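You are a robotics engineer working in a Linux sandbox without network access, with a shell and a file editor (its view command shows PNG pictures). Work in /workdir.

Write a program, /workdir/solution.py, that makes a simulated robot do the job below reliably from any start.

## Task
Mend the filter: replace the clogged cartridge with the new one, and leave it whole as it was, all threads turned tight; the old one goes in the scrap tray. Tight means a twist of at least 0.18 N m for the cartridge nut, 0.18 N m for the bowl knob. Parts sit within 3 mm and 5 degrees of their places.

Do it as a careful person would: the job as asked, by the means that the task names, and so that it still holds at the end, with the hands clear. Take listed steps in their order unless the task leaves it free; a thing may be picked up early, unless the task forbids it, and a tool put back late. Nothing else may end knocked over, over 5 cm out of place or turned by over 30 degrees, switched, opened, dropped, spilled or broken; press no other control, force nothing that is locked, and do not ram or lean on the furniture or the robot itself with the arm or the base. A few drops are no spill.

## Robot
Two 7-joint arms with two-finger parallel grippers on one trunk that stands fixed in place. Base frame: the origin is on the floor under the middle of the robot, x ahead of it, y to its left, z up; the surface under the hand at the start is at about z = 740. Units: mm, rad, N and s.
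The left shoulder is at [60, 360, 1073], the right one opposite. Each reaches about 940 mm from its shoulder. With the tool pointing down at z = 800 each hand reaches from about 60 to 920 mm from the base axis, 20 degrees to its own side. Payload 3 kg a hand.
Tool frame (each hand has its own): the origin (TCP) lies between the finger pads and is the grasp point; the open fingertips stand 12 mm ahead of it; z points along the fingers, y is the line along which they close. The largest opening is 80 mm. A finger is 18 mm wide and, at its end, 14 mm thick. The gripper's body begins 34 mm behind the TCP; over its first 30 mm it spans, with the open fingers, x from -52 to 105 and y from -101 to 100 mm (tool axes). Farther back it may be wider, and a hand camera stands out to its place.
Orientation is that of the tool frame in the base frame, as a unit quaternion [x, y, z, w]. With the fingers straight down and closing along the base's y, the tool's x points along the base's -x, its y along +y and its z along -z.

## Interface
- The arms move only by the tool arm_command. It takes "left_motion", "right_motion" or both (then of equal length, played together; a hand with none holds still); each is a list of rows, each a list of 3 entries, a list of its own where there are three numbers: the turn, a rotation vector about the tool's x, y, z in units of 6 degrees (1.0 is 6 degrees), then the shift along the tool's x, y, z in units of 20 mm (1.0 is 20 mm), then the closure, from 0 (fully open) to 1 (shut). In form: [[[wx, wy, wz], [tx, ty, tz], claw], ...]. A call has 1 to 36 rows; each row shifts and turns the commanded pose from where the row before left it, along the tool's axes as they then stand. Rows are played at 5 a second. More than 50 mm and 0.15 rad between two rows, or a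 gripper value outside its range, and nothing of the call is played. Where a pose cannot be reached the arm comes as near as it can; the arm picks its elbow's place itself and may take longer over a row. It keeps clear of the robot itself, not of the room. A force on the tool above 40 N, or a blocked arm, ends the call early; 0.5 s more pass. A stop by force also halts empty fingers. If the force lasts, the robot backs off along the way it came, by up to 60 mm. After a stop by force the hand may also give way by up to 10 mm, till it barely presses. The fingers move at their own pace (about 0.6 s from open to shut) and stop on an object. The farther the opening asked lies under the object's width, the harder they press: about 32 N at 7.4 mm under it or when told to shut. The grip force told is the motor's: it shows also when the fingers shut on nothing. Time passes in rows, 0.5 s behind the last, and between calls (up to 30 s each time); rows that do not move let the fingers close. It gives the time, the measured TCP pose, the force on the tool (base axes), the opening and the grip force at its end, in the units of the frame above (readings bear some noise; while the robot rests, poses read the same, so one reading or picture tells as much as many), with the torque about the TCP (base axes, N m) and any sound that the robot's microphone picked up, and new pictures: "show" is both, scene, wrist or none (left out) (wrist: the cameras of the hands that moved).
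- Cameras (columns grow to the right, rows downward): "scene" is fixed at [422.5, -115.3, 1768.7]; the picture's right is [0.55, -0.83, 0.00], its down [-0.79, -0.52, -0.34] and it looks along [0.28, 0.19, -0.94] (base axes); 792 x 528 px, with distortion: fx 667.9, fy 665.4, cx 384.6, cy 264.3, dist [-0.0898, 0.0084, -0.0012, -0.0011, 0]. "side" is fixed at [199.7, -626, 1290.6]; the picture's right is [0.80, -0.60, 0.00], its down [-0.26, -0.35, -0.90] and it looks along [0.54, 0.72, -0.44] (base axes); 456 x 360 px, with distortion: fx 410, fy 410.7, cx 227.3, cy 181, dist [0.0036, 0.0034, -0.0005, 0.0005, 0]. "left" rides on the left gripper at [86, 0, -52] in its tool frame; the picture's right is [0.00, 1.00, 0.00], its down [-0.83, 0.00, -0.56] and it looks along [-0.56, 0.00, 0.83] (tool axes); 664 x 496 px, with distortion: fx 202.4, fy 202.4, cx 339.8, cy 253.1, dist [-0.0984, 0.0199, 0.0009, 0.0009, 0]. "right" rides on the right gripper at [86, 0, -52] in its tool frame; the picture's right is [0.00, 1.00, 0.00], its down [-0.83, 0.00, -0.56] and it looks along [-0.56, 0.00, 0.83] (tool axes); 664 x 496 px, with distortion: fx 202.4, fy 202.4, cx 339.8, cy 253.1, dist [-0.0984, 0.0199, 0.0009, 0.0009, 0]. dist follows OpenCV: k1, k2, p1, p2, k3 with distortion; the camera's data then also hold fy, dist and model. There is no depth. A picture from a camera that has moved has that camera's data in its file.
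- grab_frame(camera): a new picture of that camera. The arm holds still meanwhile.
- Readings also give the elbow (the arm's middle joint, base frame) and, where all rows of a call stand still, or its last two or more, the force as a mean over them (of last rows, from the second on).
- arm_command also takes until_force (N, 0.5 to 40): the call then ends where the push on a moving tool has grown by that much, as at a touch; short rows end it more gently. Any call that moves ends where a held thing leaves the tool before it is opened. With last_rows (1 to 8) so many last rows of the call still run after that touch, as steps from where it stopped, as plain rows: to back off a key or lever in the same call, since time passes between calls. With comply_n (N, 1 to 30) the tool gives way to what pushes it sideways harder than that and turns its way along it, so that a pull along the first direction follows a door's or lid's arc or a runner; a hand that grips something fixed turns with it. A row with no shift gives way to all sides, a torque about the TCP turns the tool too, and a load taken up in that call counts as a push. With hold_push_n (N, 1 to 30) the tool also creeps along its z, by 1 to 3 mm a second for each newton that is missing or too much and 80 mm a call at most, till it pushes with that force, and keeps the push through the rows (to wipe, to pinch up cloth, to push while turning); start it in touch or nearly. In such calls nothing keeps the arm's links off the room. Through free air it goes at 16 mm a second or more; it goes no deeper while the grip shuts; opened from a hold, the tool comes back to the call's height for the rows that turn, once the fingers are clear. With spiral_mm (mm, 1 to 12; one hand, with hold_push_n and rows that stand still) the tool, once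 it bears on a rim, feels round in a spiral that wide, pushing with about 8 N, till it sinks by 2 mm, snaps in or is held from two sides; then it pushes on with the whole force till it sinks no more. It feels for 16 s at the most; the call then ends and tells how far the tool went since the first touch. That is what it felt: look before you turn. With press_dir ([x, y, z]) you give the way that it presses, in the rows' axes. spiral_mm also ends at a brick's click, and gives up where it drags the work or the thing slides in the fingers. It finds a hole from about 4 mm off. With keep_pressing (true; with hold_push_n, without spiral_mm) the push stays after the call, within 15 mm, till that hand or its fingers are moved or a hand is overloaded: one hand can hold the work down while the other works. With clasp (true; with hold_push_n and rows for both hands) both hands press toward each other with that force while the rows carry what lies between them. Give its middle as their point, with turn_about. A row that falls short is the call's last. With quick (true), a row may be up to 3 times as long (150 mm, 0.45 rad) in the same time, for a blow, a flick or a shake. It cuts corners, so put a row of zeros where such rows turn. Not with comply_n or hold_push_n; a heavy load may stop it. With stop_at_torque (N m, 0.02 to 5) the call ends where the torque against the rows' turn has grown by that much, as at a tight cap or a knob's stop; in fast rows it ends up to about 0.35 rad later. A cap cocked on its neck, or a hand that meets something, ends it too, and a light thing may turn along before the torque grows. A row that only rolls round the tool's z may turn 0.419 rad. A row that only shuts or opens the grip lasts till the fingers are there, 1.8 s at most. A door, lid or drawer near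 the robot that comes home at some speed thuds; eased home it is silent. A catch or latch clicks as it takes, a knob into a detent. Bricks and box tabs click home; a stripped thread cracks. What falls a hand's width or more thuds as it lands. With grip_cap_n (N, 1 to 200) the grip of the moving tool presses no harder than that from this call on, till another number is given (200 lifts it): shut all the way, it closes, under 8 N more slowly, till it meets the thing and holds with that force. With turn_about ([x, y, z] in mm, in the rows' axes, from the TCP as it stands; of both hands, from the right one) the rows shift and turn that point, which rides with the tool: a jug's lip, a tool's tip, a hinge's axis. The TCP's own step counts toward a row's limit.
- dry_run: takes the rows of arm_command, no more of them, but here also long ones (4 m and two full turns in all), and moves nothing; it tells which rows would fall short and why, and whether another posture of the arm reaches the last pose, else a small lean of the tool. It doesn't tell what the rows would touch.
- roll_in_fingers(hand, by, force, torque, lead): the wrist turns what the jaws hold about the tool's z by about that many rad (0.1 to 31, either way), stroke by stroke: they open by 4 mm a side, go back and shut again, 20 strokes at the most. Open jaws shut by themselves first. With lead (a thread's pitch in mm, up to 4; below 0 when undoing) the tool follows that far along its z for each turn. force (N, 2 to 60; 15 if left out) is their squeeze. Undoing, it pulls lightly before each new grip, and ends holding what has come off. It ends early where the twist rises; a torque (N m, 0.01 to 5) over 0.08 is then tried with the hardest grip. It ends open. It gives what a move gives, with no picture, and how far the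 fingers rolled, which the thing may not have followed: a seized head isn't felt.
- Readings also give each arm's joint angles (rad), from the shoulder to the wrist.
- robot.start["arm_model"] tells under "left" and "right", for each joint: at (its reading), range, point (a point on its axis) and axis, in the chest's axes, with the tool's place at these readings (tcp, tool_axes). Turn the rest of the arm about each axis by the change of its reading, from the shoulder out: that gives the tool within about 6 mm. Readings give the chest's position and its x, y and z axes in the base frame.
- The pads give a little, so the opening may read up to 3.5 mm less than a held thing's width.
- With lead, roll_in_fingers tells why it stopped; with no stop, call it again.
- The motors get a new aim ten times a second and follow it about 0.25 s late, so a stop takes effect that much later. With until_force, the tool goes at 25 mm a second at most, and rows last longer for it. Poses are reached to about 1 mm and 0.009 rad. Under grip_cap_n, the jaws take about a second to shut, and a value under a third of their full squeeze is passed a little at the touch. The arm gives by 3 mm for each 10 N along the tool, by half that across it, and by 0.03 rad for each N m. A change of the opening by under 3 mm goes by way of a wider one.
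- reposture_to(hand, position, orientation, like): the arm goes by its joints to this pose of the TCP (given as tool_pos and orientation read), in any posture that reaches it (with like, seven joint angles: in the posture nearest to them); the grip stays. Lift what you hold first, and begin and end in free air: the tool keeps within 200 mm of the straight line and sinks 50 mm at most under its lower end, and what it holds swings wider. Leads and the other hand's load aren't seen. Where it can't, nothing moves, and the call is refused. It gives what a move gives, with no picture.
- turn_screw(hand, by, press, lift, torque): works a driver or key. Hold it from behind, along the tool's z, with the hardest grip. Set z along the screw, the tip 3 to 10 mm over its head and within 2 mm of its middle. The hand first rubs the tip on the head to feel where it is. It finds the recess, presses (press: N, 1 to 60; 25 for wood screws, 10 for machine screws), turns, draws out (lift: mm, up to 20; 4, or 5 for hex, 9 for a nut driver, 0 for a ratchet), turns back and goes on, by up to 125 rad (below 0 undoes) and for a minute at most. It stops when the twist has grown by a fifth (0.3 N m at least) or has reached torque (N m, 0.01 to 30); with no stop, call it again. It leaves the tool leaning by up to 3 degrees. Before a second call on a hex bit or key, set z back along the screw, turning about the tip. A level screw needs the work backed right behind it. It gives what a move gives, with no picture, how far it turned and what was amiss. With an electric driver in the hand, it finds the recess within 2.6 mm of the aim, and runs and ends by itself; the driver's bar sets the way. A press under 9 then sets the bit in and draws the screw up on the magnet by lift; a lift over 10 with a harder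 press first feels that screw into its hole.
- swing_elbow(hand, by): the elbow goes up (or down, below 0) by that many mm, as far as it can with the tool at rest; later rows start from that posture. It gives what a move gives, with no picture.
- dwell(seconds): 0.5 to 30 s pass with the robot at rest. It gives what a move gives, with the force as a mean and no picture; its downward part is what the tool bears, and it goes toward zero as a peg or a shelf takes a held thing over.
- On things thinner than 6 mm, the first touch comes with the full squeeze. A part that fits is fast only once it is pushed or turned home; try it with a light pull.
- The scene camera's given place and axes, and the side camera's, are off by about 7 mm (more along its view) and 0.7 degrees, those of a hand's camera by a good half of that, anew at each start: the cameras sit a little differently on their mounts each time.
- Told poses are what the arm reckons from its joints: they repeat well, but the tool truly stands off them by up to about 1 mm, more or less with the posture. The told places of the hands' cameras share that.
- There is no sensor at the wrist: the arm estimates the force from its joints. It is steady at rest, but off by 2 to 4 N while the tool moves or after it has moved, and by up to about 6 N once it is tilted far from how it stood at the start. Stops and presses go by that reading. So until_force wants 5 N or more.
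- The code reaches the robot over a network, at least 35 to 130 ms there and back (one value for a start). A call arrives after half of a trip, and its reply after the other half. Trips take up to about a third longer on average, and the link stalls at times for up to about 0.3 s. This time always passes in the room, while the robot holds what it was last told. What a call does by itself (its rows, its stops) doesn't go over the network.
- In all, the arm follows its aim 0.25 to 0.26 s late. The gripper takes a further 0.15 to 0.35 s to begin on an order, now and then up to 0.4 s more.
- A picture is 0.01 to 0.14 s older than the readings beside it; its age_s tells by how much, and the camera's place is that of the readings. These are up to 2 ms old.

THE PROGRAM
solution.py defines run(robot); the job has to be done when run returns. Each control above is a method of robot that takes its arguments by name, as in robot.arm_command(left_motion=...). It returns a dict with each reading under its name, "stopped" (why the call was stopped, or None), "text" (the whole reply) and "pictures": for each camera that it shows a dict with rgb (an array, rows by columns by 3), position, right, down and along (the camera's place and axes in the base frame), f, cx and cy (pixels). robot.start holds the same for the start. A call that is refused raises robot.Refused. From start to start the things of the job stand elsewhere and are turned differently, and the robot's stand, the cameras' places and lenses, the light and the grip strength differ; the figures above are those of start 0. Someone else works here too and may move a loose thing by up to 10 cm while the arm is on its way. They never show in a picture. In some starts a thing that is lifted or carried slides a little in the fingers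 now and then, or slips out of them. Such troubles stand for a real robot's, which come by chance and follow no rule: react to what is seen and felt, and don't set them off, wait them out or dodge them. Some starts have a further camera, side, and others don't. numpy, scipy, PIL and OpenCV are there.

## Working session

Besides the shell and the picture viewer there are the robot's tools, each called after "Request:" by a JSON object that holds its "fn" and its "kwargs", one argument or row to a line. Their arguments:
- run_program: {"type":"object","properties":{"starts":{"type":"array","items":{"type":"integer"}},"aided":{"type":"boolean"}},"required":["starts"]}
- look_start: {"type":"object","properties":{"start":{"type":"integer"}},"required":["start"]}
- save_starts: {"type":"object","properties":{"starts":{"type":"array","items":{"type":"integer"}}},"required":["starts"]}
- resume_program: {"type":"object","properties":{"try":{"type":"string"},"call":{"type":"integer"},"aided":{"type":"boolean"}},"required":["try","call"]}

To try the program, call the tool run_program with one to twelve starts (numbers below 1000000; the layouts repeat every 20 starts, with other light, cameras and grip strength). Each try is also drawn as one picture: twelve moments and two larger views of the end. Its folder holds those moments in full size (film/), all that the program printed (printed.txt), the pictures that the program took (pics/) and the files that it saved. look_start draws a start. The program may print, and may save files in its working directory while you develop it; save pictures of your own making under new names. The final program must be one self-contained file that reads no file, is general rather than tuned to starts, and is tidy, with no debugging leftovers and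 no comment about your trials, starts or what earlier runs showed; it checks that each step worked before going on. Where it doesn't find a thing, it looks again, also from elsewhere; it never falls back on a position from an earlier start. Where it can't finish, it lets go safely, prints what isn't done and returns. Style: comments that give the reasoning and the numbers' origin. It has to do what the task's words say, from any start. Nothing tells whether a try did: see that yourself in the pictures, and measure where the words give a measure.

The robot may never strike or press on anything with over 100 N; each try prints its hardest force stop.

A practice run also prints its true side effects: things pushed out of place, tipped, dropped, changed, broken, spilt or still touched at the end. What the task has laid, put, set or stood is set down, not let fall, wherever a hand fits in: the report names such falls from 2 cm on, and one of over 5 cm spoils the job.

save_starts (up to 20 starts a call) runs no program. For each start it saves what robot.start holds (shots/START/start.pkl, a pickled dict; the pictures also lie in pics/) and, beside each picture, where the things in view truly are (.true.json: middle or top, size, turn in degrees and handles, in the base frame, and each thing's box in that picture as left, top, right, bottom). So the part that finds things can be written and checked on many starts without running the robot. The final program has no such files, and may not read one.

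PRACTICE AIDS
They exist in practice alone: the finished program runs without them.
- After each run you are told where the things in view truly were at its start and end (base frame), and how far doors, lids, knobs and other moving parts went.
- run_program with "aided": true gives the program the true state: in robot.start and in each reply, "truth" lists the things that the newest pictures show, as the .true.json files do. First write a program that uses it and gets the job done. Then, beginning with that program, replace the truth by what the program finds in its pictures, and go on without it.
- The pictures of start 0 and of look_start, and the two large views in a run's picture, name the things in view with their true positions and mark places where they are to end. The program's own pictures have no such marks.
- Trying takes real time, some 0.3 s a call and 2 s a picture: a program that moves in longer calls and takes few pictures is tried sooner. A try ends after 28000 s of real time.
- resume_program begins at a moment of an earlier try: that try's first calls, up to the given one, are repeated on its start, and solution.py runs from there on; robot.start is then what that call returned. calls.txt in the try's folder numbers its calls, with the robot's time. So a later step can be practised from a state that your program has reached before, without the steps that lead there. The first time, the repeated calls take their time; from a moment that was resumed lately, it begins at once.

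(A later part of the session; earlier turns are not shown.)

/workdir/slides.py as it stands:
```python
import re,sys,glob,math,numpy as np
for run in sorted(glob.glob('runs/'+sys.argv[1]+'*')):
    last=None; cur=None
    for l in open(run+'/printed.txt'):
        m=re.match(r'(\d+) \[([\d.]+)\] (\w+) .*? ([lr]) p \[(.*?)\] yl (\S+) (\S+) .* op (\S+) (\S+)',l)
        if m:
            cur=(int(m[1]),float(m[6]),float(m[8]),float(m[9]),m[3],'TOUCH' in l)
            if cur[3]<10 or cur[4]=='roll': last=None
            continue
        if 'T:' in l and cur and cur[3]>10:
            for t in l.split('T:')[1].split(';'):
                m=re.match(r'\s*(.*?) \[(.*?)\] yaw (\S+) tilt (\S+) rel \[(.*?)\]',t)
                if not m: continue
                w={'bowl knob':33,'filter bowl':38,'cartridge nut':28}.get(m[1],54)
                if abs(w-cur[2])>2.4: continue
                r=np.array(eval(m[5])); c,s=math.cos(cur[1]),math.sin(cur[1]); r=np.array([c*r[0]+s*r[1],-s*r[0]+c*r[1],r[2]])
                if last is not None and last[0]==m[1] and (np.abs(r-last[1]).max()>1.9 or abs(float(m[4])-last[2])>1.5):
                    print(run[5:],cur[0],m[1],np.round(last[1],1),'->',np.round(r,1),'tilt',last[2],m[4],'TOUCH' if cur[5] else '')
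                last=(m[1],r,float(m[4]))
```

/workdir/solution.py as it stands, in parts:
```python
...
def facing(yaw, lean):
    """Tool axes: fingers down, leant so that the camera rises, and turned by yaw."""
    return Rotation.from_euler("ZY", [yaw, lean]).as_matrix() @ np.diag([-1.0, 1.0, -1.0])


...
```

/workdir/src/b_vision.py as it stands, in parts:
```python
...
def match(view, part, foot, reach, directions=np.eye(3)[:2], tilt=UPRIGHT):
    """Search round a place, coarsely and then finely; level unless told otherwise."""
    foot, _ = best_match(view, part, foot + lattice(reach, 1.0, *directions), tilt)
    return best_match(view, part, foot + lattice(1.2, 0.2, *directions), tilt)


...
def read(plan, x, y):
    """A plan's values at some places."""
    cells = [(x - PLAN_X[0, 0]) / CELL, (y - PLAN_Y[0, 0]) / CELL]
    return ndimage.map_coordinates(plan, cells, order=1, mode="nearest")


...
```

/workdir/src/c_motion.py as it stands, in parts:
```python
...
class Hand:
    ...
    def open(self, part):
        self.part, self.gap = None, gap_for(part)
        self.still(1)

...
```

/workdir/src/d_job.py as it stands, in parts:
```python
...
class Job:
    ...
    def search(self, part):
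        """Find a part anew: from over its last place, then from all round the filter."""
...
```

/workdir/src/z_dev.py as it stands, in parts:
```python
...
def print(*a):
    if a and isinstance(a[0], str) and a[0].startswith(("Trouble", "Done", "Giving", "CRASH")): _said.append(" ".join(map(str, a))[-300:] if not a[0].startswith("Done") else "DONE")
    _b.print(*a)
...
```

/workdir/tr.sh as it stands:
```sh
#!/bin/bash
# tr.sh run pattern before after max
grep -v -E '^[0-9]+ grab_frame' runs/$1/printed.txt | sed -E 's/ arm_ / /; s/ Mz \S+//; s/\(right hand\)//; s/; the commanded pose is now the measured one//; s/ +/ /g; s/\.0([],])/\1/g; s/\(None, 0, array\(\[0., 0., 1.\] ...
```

View /workdir/runs/014_start18/film.png

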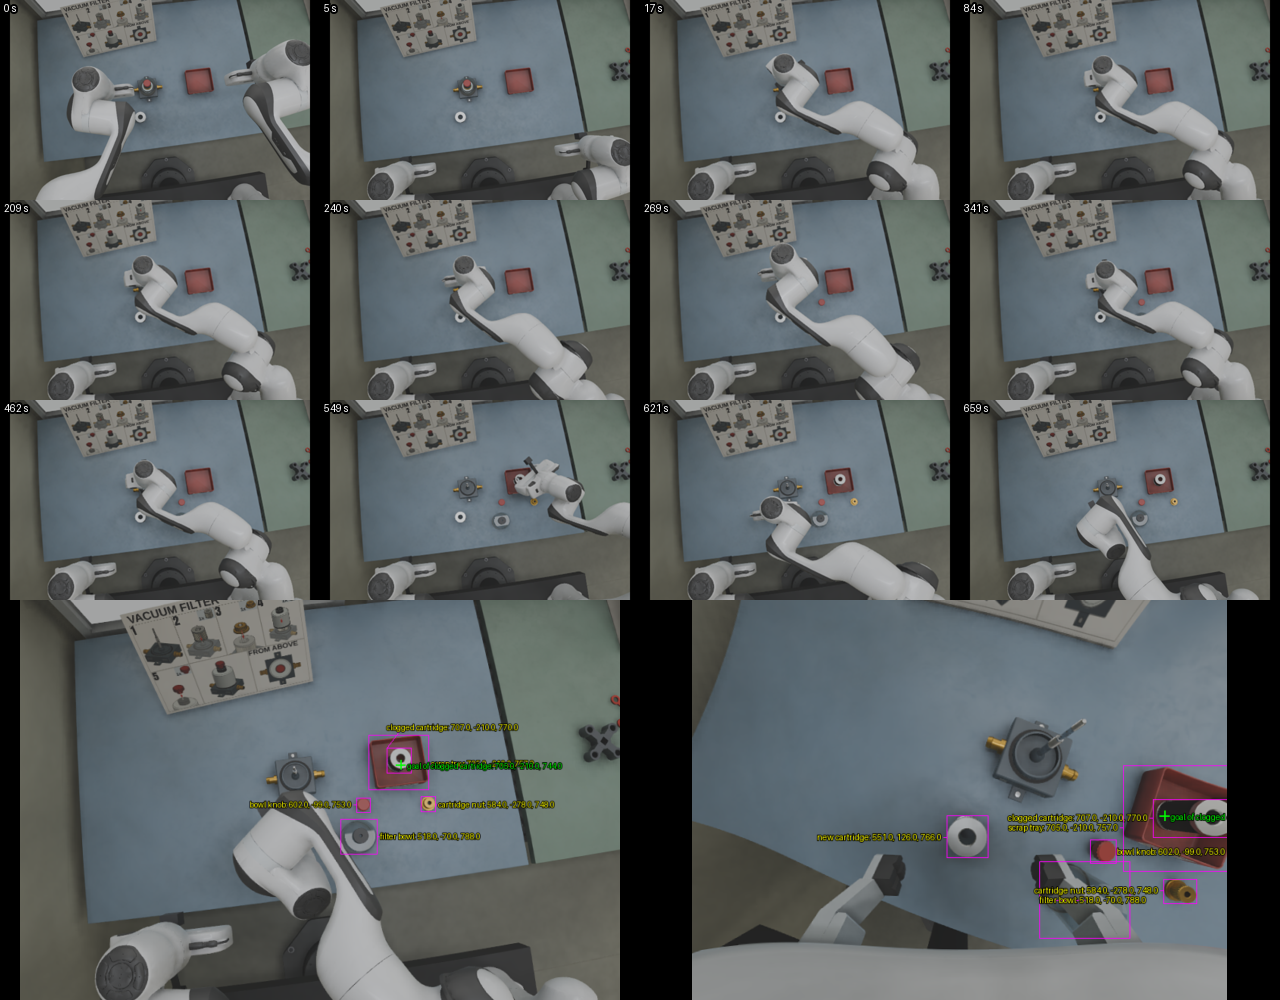

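```bash
cd /workdir && cat > slips.py <<'E'
import re,sys,glob
for run in sorted(glob.glob('runs/'+sys.argv[1]+'*')):
    L=open(run+'/printed.txt').read().split('\n')
    for i,l in enumerate(L):
        m=re.match(r'Trouble: the (.*) has slipped',l)
        if not m: continue
        ps=[re.search(r'^(\d+) \[.*? [lr] p (\[.*?\]).* op (\S+)',x) for x in L[max(0,i-14):i]]
        ps=[f'{p[1]}{p[2]}{p[3]}' for p in ps if p][-3:]
        T=lambda xs:[t[0] for x in xs if 'T:' in x for t in [re.search(r'(?<='+m[1]+r' )\[.*?\] yaw \S+ tilt \S+',x)] if t]
        b=T(L[:i]); a=T(L[i:i+12])
        print(run[5:],m[1],*ps,'|',b[-2:],a[-1:], 'LEFT' if 'left the tool' in ''.join(L[i-3:i]) else '')
E
python3 slips.py 014 | sed 's/\.0//g'; python3 slides.py 014; export W=200; ./tr.sh 014_start10 "Trouble.*fingers met" 26 40 | grep -v " q67 .* $" 
```

```text
014_start0 clogged cartridge 99[699.7, 19.5, 812.9]54.5 101[699.5, 20, 823.2]54.5 102[699.5, 20.4, 890.4]41.7 | ['[700, 21, 807] yaw -90 tilt 1', '[700, 20, 796] yaw -85 tilt 0'] [] LEFT
014_start1 bowl knob 32[649.4, -79.9, 899.2]32.8 33[649.1, -80.1, 918.5]32.8 36[547.6, -245.5, 918.8]20.9 | ['[650, -80, 914] yaw 152 tilt 0', '[557, -167, 757] yaw -124 tilt 161'] ['[541, -172, 753] yaw -84 tilt 180'] 
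014_start10 bowl knob 33[650.4, 19.5, 920.7]33.1 36[554.4, -150.3, 919.4]33.1 37[555.6, -149.9, 820.3]20.9 | ['[554, -151, 913] yaw 163 tilt 1', '[444, -103, 753] yaw -35 tilt 180'] [] LEFT
014_start10 bowl knob 136[564.6, -148.6, 757.3]32.9 137[564.9, -148.7, 921.6]32.9 139[564.7, -149.3, 920.5]20.7 | ['[538, -142, 770] yaw 84 tilt 93', '[511, -135, 753] yaw 57 tilt 0'] [] LEFT
014_start10 cartridge nut 278[492.6, 136.8, 756.9]28.3 280[492.1, 136.9, 766.9]28.3 281[492, 137.2, 919]16.1 | ['[492, 136, 758] yaw -19 tilt 0', '[493, 136, 748] yaw -7 tilt 0'] [] 
014_start13 clogged cartridge 98[550.7, -80.7, 811.9]54.2 100[550.1, -80.3, 821.6]54.2 101[550.6, -80.2, 944.4]42 | ['[549, -80, 806] yaw -90 tilt 0', '[551, -80, 796] yaw -87 tilt 0'] [] 
014_start19 bowl knob 32[699.5, 19.9, 901.3]32.9 33[699.4, 19.6, 920]32.9 36[613.8, -155.4, 921.1]20.7 | ['[699, 20, 914] yaw 149 tilt 0', '[614, -178, 760] yaw 173 tilt 119'] ['[610, -200, 753] yaw -179 tilt 180'] 
014_start2 clogged cartridge 100[650.2, -80.1, 821.2]54.2 101[649.5, -79.2, 943.6]54.2 104[633.5, -319, 944.2]41.9 | ['[650, -79, 928] yaw -90 tilt 0', '[624, -205, 766] yaw -118 tilt 0'] [] LEFT
014_start2 clogged cartridge 121[623.6, -205.4, 781.8]54.6 123[623.8, -205.3, 791.8]54.6 124[623.3, -205.7, 869.2]41.9 | ['[623, -204, 776] yaw -118 tilt 0', '[624, -204, 766] yaw -122 tilt 0'] [] LEFT
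014_start2 filter bowl 251[483, -178.6, 833.9]37.8 253[483.1, -178.6, 843.9]37.8 254[482.1, -178.4, 973.9]26 | ['[483, -179, 798] yaw -93 tilt 0', '[478, -232, 788] yaw -98 tilt 0'] [] LEFT
014_start2 filter bowl 268[477.7, -231.6, 834.3]37.5 270[477.5, -231.4, 844.1]37.5 271[477, -231.6, 912.1]26 | ['[478, -232, 798] yaw -98 tilt 0', '[483, -216, 788] yaw -107 tilt 0'] ['[421, -245, 788] yaw -108 tilt 0'] LEFT
014_start5 filter bowl 220[534.1, -181.7, 833.8]37.8 222[533.9, -182, 843.6]37.8 223[534, -181.9, 906.5]26.2 | ['[533, -181, 798] yaw -93 tilt 0', '[550, -194, 788] yaw -94 tilt 0'] [] LEFT
014_start7 cartridge nut 82[699.6, -80.3, 918.6]28.5 85[542.2, 36.2, 918.4]28.5 86[543, 36.7, 854.7]16.4 | ['[543, 36, 910] yaw 144 tilt 0', '[545, 35, 748] yaw 130 tilt 0'] [] LEFT
014_start1 53 bowl knob [ 0.3  0.6 -4. ] -> [-3.   0.1 -1.2] tilt 180.0 100 
014_start10 69 bowl knob [-0.1  0.5 -5. ] -> [-4.2 -0.2 -3.1] tilt 180.0 100 
014_start10 90 bowl knob [ 7.9  0.4 -2.8] -> [ 0.3  0.3 -6.3] tilt 60.0 3 
014_start10 253 new cartridge [ -1.8  -0.  -16.6] -> [ -1.   -0.  -24.1] tilt 0.0 0 
014_start10 306 cartridge nut [ 0.5 -0.3 -9.8] -> [ 0.4 -0.4 -8.8] tilt 0.0 4 TOUCH
014_start10 307 cartridge nut [ 0.4 -0.4 -8.8] -> [ 0.4 -1.  -9. ] tilt 4.0 0 TOUCH
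014_start19 53 bowl knob [ 0.3  0.3 -4.4] -> [-3.8  0.4 -1.1] tilt 180.0 100 
014_start19 71 bowl knob [ 6.2 -1.2  0.2] -> [ 6.  -1.3  0.1] tilt 90.0 88 
014_start19 73 bowl knob [ 6.  -1.3  0.1] -> [ 2.2 -1.  -6.1] tilt 88.0 22 
014_start19 94 bowl knob [ 0.2 -0.  -5.5] -> [-4.9 -0.1 -0.7] tilt 180.0 100 
014_start19 122 bowl knob [ 0.2  0.6 -6.1] -> [  1.8  -0.1 -16.7] tilt 0.0 2 
 T: bowl knob [650, 19, 894] yaw 161.0 tilt 0 rel [-0.5, -0.6, -6.3]
 T: bowl knob [650, 19, 915] yaw 161.0 tilt 0 rel [-0.4, -0.5, -5.7]
 ## hold bowl knob same 0.68 fit 0.65 0 [ 0.6 -0.02 -0.4 ] [650.2 19.08 901.8 ]
 ## stance right bowl knob -0.0 0.0 0.0 18.0
 T: bowl knob [554, -151, 913] yaw 163.0 tilt 1 rel [-0.4, -0.7, -6.4]
37 [247.7] [11] r p [555.6, -149.9, 820.3] yl -0.00 -0.006 F [0.8, -0.6, -0.3] op 20.9 0.1 q67 [0.466, 0.4] heard: thud | stopped in row 11 : the held thing left the tool
 T: bowl knob [444, -103, 753] yaw -35.0 tilt 180
Trouble: the bowl knob has slipped out of the fingers
 ## spot bowl knob (([650.07, 19.83, 860.95]), 0.14, ([0., 0., 1.])) (([ 607. , -333.4, 740. ]), 0.58, ([0., 0., 1.])) (([ 606.4 , -346.83, 747.15]), 0.63, ([0. , 0.84, 0.54])) (([ 604.4, -209.8, 744.
 ## stance right bowl knob 0.02 0 0.02 19.0
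 ## spot bowl knob (([650.07, 19.83, 860.95]), 0, ([0., 0., 1.])) (([ 595.2, -320.8, 740. ]), 0.42, ([0., 0., 1.])) (([ 697.2, -303.1, 757.2]), 0.54, ([-0., -1., 0.])) (([ 661.2, -311.4, 744. ]), 0.44
 ## stance right bowl knob -0.01 0.7 -3.84 76.26
51 [275.4] [9, 7] r p [587.6, -258.1, 786.3] yl -0.01 0.700 F [0.6, 2.1, 0.3] op 59.1 0.0 q67 [1.421, 0.093] stopped in row 5 : TOUCH
52 [276.4] [5, 7] r p [587.6, -258.1, 786.2] yl -0.01 0.700 F [-0.4, 1.4, -0.6] op 59.1 0.2 q67 [1.421, 0.093] stopped in row 2 : TOUCH
Trouble: the fingers met something on the way to the bowl knob
 ## spot bowl knob (([650.07, 19.83, 872.35]), 0.09, ([0., 0., 1.])) (([ 446. , -111.4, 740. ]), 0.83, ([0., 0., 1.])) (([ 432.58, -101.38, 747.15]), 0.82, ([ 0.73, -0.42, 0.54])) (([ 601.6, -205.2, 7
 ## stance right bowl knob -0.03 0 0.03 73.0
 ## spot bowl knob (([650.07, 19.83, 860.95]), 0, ([0., 0., 1.])) (([ 433.2, -103. , 740. ]), 0.58, ([0., 0., 1.])) (([ 443.8, -102.6, 766. ]), 0.7, ([ 0., 0., -1.]))  
 ## stance right bowl knob -0.01 -0.4 -5.1 89.84
 T: bowl knob [445, -103, 916] yaw -35.0 tilt 180 rel [-0.1, 0.5, -5]
 ## stance right bowl knob -0.9 1.0 3.17 11.51
 T: bowl knob [552, -147, 915] yaw -127.0 tilt 100 rel [-2.8, 3.2, -3.1]
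 T: bowl knob [551, -146, 793] yaw -128.0 tilt 100 rel [-2.8, 3.5, -2.9]
71 [312.6] [10, 7] r p [554.1, -149.8, 794.3] yl -0.90 0.998 F [-1.4, 1.7, 0.6] op 32.9 26.0 q67 [1.072, 1.201] stopped in row 3 : TOUCH
 T: bowl knob [552, -146, 792] yaw -128.0 tilt 100 rel [-2.1, 3.8, -2.3]
72 [313.8] [9, 7] r p [554, -149.7, 793.7] yl -0.90 0.989 F [-0.9, 1.9, 0.6] op 32.9 26.1 q67 [1.066, 1.199] stopped in row 3 : TOUCH
 T: bowl knob [551, -146, 791] yaw -127.0 tilt 101 rel [-3, 3.7, -2.7]
 T: bowl knob [567, -179, 755] yaw -162.0 tilt 60 rel [13.3, -29, -39.1]
 T: bowl knob [566, -180, 755] yaw -162.0 tilt 60
 ## moved bowl knob [ 565.2 -182.2 740. ] [ 554. -150. 740.] 0.73
 ## spot bowl knob (([650.07, 19.83, 867.15]), 0.11, ([0., 0., 1.])) (([ 565.2, -182.2, 740. ]), 0.73, ([0., 0., 1.])) (([ 617.38, -316.65, 757.2 ]), 0.65, ([-0.87, -0.5 , 0. ])) (([ 710.4, -206.8, 74
 ## stance right bowl knob 0.04 0 0.04 19.0
 ## spot bowl knob (([650.07, 19.83, 860.95]), 0, ([0., 0., 1.])) (([ 559.2, -184. , 740. ]), 0.46, ([0., 0., 1.])) (([ 562.38, -171.98, 747.15]), 0.75, ([ 0.42, -0.73, 0.54])) (([ 608. , -272.6, 744.
 ## stance right bowl knob 2.13 0 -3.37 16.42
```

```bash
cd /workdir && python3 - <<'E'
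from solution import *
for tcp,yaw,lean,p in (((462,-30.6,815),-1.22,.695,(550,-80,877)),((738.4,132.5,811.8),-2.76,.694,(700,20,877)),((594.1,29.1,793),-1.27,.693,(650,-80,877)),((587.6,-258.1,786.3),0,.7,(588,-230,775)),((554.1,-149.8,794.3),-.9,1.0,(588,-192,775))):
    print((np.array(p)-tcp)@facing(yaw,lean))
E
export W=170; grep -h -E "yl \S+ (0\.9|1\.0)" runs/014_start1/printed.txt runs/014_start19/printed.txt runs/014_start10/printed.txt | grep "7.0\]" | cut -c1-170;  grep -E "T: bowl knob|## stance|## spot" runs/014_start19/printed.txt | sed -n '8,52p' | sed -E 's/array//g; s/ +/ /g; s/\.0//g; s/\(None.*//; s/ rel.*//; s/bowl knob//' | cut -c1-200
```

```text
[-19.15  65.66 -96.69]
[-17.9   90.11 -99.71]
[ -39.24   21.07 -141.77]
[-7.59 28.1   8.39]
[-45.49   0.32 -35.12]
55 [288.4] arm_ [10, 7.0] r p [547.3, -246.1, 793.6] yl -0.88 0.990 F [-2.6, 3.1, 2.5] Mz 0.19 op 32.5 45.2 q67 [1.375, 0.442] stopped in row 3 (right hand): TOUCH
56 [289.6] arm_ [9, 7.0] r p [547.0, -245.8, 793.1] yl -0.88 0.984 F [-3.6, 2.8, 3.4] Mz 0.07 op 32.5 44.8 q67 [1.367, 0.438] stopped in row 3 (right hand): TOUCH
55 [298.2] arm_ [10, 7.0] r p [614.7, -155.8, 794.0] yl -0.94 0.993 F [-3.1, 0.4, 3.0] Mz -0.35 op 32.7 43.4 q67 [1.395, 0.588] stopped in row 3 (right hand): TOUCH
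56 [299.4] arm_ [9, 7.0] r p [614.6, -155.5, 793.6] yl -0.95 0.992 F [-2.9, 2.1, 3.5] Mz -0.23 op 32.7 42.8 q67 [1.391, 0.592] stopped in row 3 (right hand): TOUCH
75 [339.9] arm_ [10, 7.0] r p [610.4, -153.7, 793.7] yl -0.95 0.988 F [-0.6, 2.1, 3.3] Mz 0.08 op 33.6 42.9 q67 [1.372, 0.593] stopped in row 3 (right hand): TOUCH
76 [341.1] arm_ [9, 7.0] r p [610.3, -153.6, 793.6] yl -0.95 0.991 F [-2.1, 1.3, 5.7] Mz -0.16 op 33.6 43.3 q67 [1.377, 0.593] stopped in row 3 (right hand): TOUCH
96 [384.1] arm_ [10, 7.0] r p [610.1, -153.4, 794.3] yl -0.95 0.998 F [-2.0, 1.3, 3.3] Mz -0.01 op 32.4 42.9 q67 [1.37, 0.592] stopped in row 3 (right hand): TOUCH
97 [385.3] arm_ [9, 7.0] r p [610.1, -153.0, 793.6] yl -0.95 0.990 F [-2.7, 2.0, 2.5] Mz -0.1 op 32.4 42.8 q67 [1.363, 0.6] stopped in row 3 (right hand): TOUCH
71 [312.6] arm_ [10, 7.0] r p [554.1, -149.8, 794.3] yl -0.90 0.998 F [-1.4, 1.7, 0.6] Mz 0.2 op 32.9 26.0 q67 [1.072, 1.201] stopped in row 3 (right hand): TOUCH
72 [313.8] arm_ [9, 7.0] r p [554.0, -149.7, 793.7] yl -0.90 0.989 F [-0.9, 1.9, 0.6] Mz 0.17 op 32.9 26.1 q67 [1.066, 1.199] stopped in row 3 (right hand): TOUCH
92 [360.0] arm_ [10, 7.0] r p [554.0, -149.0, 794.7] yl -0.90 0.997 F [-2.4, 1.1, 0.3] Mz -0.14 op 32.9 25.9 q67 [1.047, 1.045] stopped in row 3 (right hand): TOUCH
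93 [361.1] arm_ [10, 7.0] r p [553.9, -148.6, 793.8] yl -0.90 0.989 F [-2.6, 2.3, 2.8] Mz 0.01 op 32.9 26.3 q67 [1.038, 1.042] stopped in row 3 (right hand): TOUCH
 T:  [699, 20, 914] yaw 149 tilt 0
 ## stance right  05 0 05 18
 T:  [614, -178, 760] yaw 173 tilt 119
 T:  [610, -200, 753] yaw -179 tilt 180
 ## spot  (([699.74, 19.84, 873.75]), 0.14, ([0., 0., 1.])) (([ 611.2, -189.8, 740. ]), 0.83, ([0., 0., 1.])) (([ 611.4, -199.8, 766. ]), 0.87, ([ 0., 0., -1.])) (([ 761.8, -210.4, 744. ]), 0.51, ([0.
 ## stance right  -0 0 0 33.53
 ## spot  (([699.74, 19.84, 860.95]), 0, ([0., 0., 1.])) (([ 641. , -274.4, 740. ]), 0.46, ([0., 0., 1.])) (([ 609.4, -200.4, 766. ]), 0.73, ([ 0., 0., -1.])) (([ 658.6, -279.4, 744. ]), 0.5, ([0., 0.
 ## stance right  -02 -0.4 -5.1 30.28
 T:  [609, -200, 753] yaw -179 tilt 180
 T:  [609, -200, 916] yaw -179 tilt 180
 T:  [609, -200, 917] yaw -179 tilt 180
 ## stance right  -0.95 1 2.98 12.66
 T:  [612, -152, 917] yaw 139 tilt 100
 T:  [613, -153, 795] yaw 140 tilt 100
 T:  [613, -153, 793] yaw 139 tilt 100
 T:  [613, -152, 793] yaw 138 tilt 101
 T:  [614, -156, 757] yaw -110 tilt 83
 T:  [613, -155, 757] yaw -143 tilt 90
 ## spot  (([699.74, 19.84, 876.55]), 0.13, ([0., 0., 1.])) (([ 609.2, -153. , 740. ]), 0.71, ([0., 0., 1.])) (([ 665.81, -199.3 , 757.2 ]), 0.55, ([-0.97, -0.26, -0. ])) (([ 659.6, -319.8, 744. ]), 0
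 ## stance right  -04 0 04 33.61
 ## spot  (([699.74, 19.84, 860.95]), 0, ([0., 0., 1.])) (([ 609.8, -152.8, 740. ]), 0.59, ([0., 0., 1.])) (([ 621.91, -164.71, 757.2 ]), 0.66, ([-0.71, 0.71, 0. ])) (([ 651.4, -244.2, 744. ]), 0.5, (
 ## stance right  -0.74 -0.2 -3.89 136
 T:  [612, -156, 757] yaw -142 tilt 90
 T:  [612, -156, 921] yaw -131 tilt 88
 ## stance right  -0.94 1 3.23 10.92
 T:  [611, -156, 913] yaw -64 tilt 22
 T:  [610, -156, 789] yaw -65 tilt 22
 T:  [611, -156, 788] yaw -65 tilt 23
 T:  [611, -156, 788] yaw -65 tilt 22
 T:  [605, -94, 753] yaw 77 tilt 180
 ## spot  (([699.74, 19.84, 875.15]), 0.15, ([0., 0., 1.])) (([599.2, -98.4, 740. ]), 0.88, ([0., 0., 1.])) (([600.6 , -81.97, 747.15]), 0.83, ([-0. , -0.84, 0.54])) (([ 660. , -319.4, 744. ]), 0.6, (
 ## stance right  0.15 0 0.16 223
 ## spot  (([699.74, 19.84, 860.95]), 0, ([0., 0., 1.])) (([591.2, -96.6, 740. ]), 0.56, ([0., 0., 1.])) (([604.4, -94.8, 766. ]), 0.72, ([ 0., 0., -1.])) 
 ## stance right  0.15 -0.4 -5.1 25.43
 T:  [605, -95, 753] yaw 77 tilt 180
 T:  [604, -95, 915] yaw 77 tilt 180
 T:  [604, -95, 916] yaw 77 tilt 180
 ## stance right  -0.94 1 3.27 10.92
 T:  [607, -150, 917] yaw 32 tilt 100
 T:  [607, -149, 795] yaw 32 tilt 100
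 T:  [607, -149, 793] yaw 32 tilt 100
 T:  [607, -149, 793] yaw 31 tilt 100
 T:  [623, -170, 753] yaw 74 tilt 0
 ## spot  (([699.74, 19.84, 875.55]), 0.15, ([0., 0., 1.])) (([ 622. , -170.6, 740. ]), 0.85, ([0., 0., 1.])) (([ 637.22, -162.98, 747.15]), 0.74, ([-0.73, -0.42, 0.54])) (([ 660.2, -320. , 744. ]), 0
 ## stance right  02 0 02 19
```

```bash
cd /workdir && python3 - <<'E'
import cv2,numpy as np
a=cv2.imread('runs/014_start18/film/09_549s.png'); b=cv2.imread('runs/014_start18/film/01_5s.png'); c=cv2.imread('start0/pics/000_side.png'); d=cv2.imread('runs/014_start18/film/00_0s.png')
print(a.shape,c.shape)
R=lambda im:cv2.resize(im,(600,450),interpolation=cv2.INTER_CUBIC)
cv2.imwrite('v/a.png',np.vstack([np.hstack([R(a[130:310,440:680]),R(b[400:528,120:290])]),np.hstack([R(c),R(d[90:270,540:780])])]))
E
```

```text
(400, 640, 3) (360, 456, 3)Traceback (most recent call last):
  File "<stdin>", line 5, in <module>
  File "<stdin>", line 4, in <lambda>
cv2.error: OpenCV(4.12.0) /io/opencv/modules/imgproc/src/resize.cpp:4208: error: (-215:Assertion failed) !ssize.empty() in function 'resize'
```

View /workdir/v/a.png

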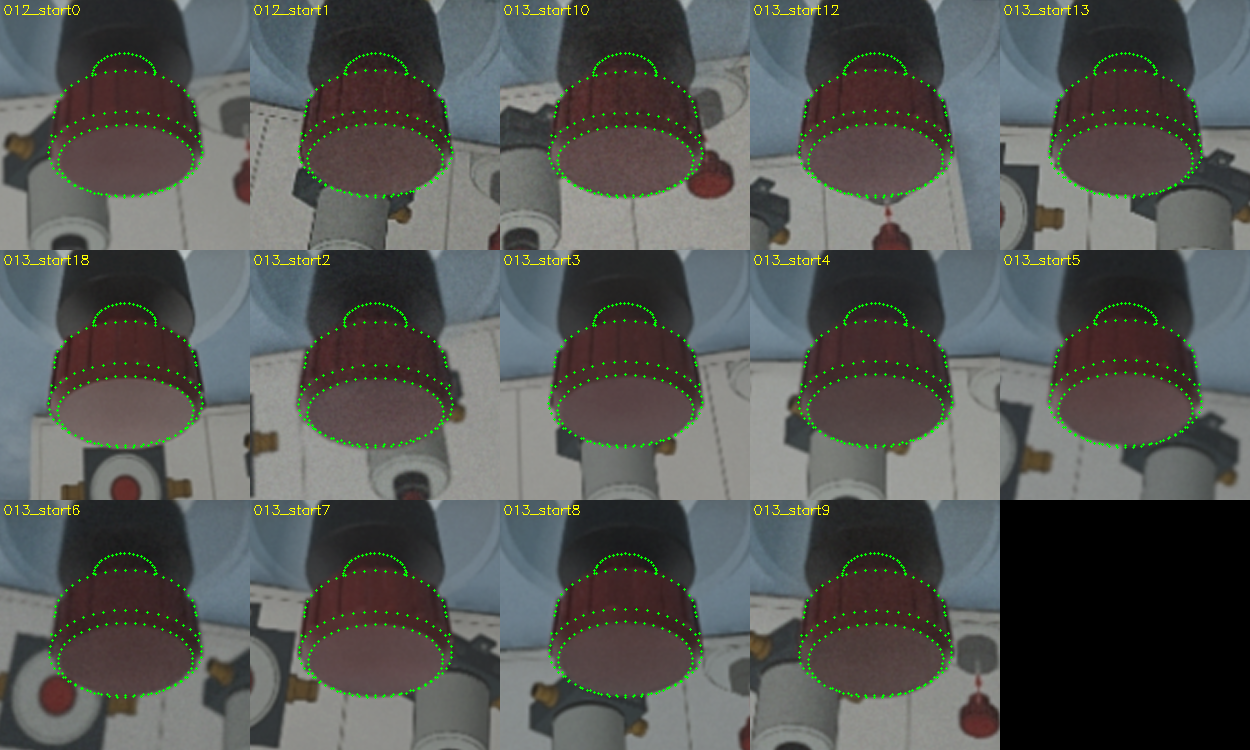

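```bash
cd /workdir && ls src runs | tr '\n' ' ' && python3 - <<'E'
import cv2,numpy as np
a=cv2.imread('runs/014_start18/film/09_549s.png'); b=cv2.imread('runs/014_start18/film/01_5s.png'); c=cv2.imread('start0/pics/000_side.png'); d=cv2.imread('runs/014_start18/film/00_0s.png')
R=lambda im:cv2.resize(im,(600,450),interpolation=cv2.INTER_CUBIC)
cv2.imwrite('v/a.png',np.vstack([np.hstack([R(a[100:235,370:550]),R(b[290:400,100:247])]),np.hstack([R(c),R(d[60:210,440:640])])]))
E
```

```text
runs: 002_start0 003_start0 004_start0 005_start0 006_start0 007_start0 008_start0 009_start0 010_start0 011_start0 012_start0 012_start1 013_start10 013_start12 013_start13 013_start18 013_start2 013_start3 013_start4 013_start5 013_start6 013_start7 013_start8 013_start9 014_start0 014_start1 014_start10 014_start12 014_start13 014_start17 014_start18 014_start19 014_start2 014_start5 014_start7 014_start9  src: a_head.py b_vision.py c_motion.py d_job.py z_dev.py 
```

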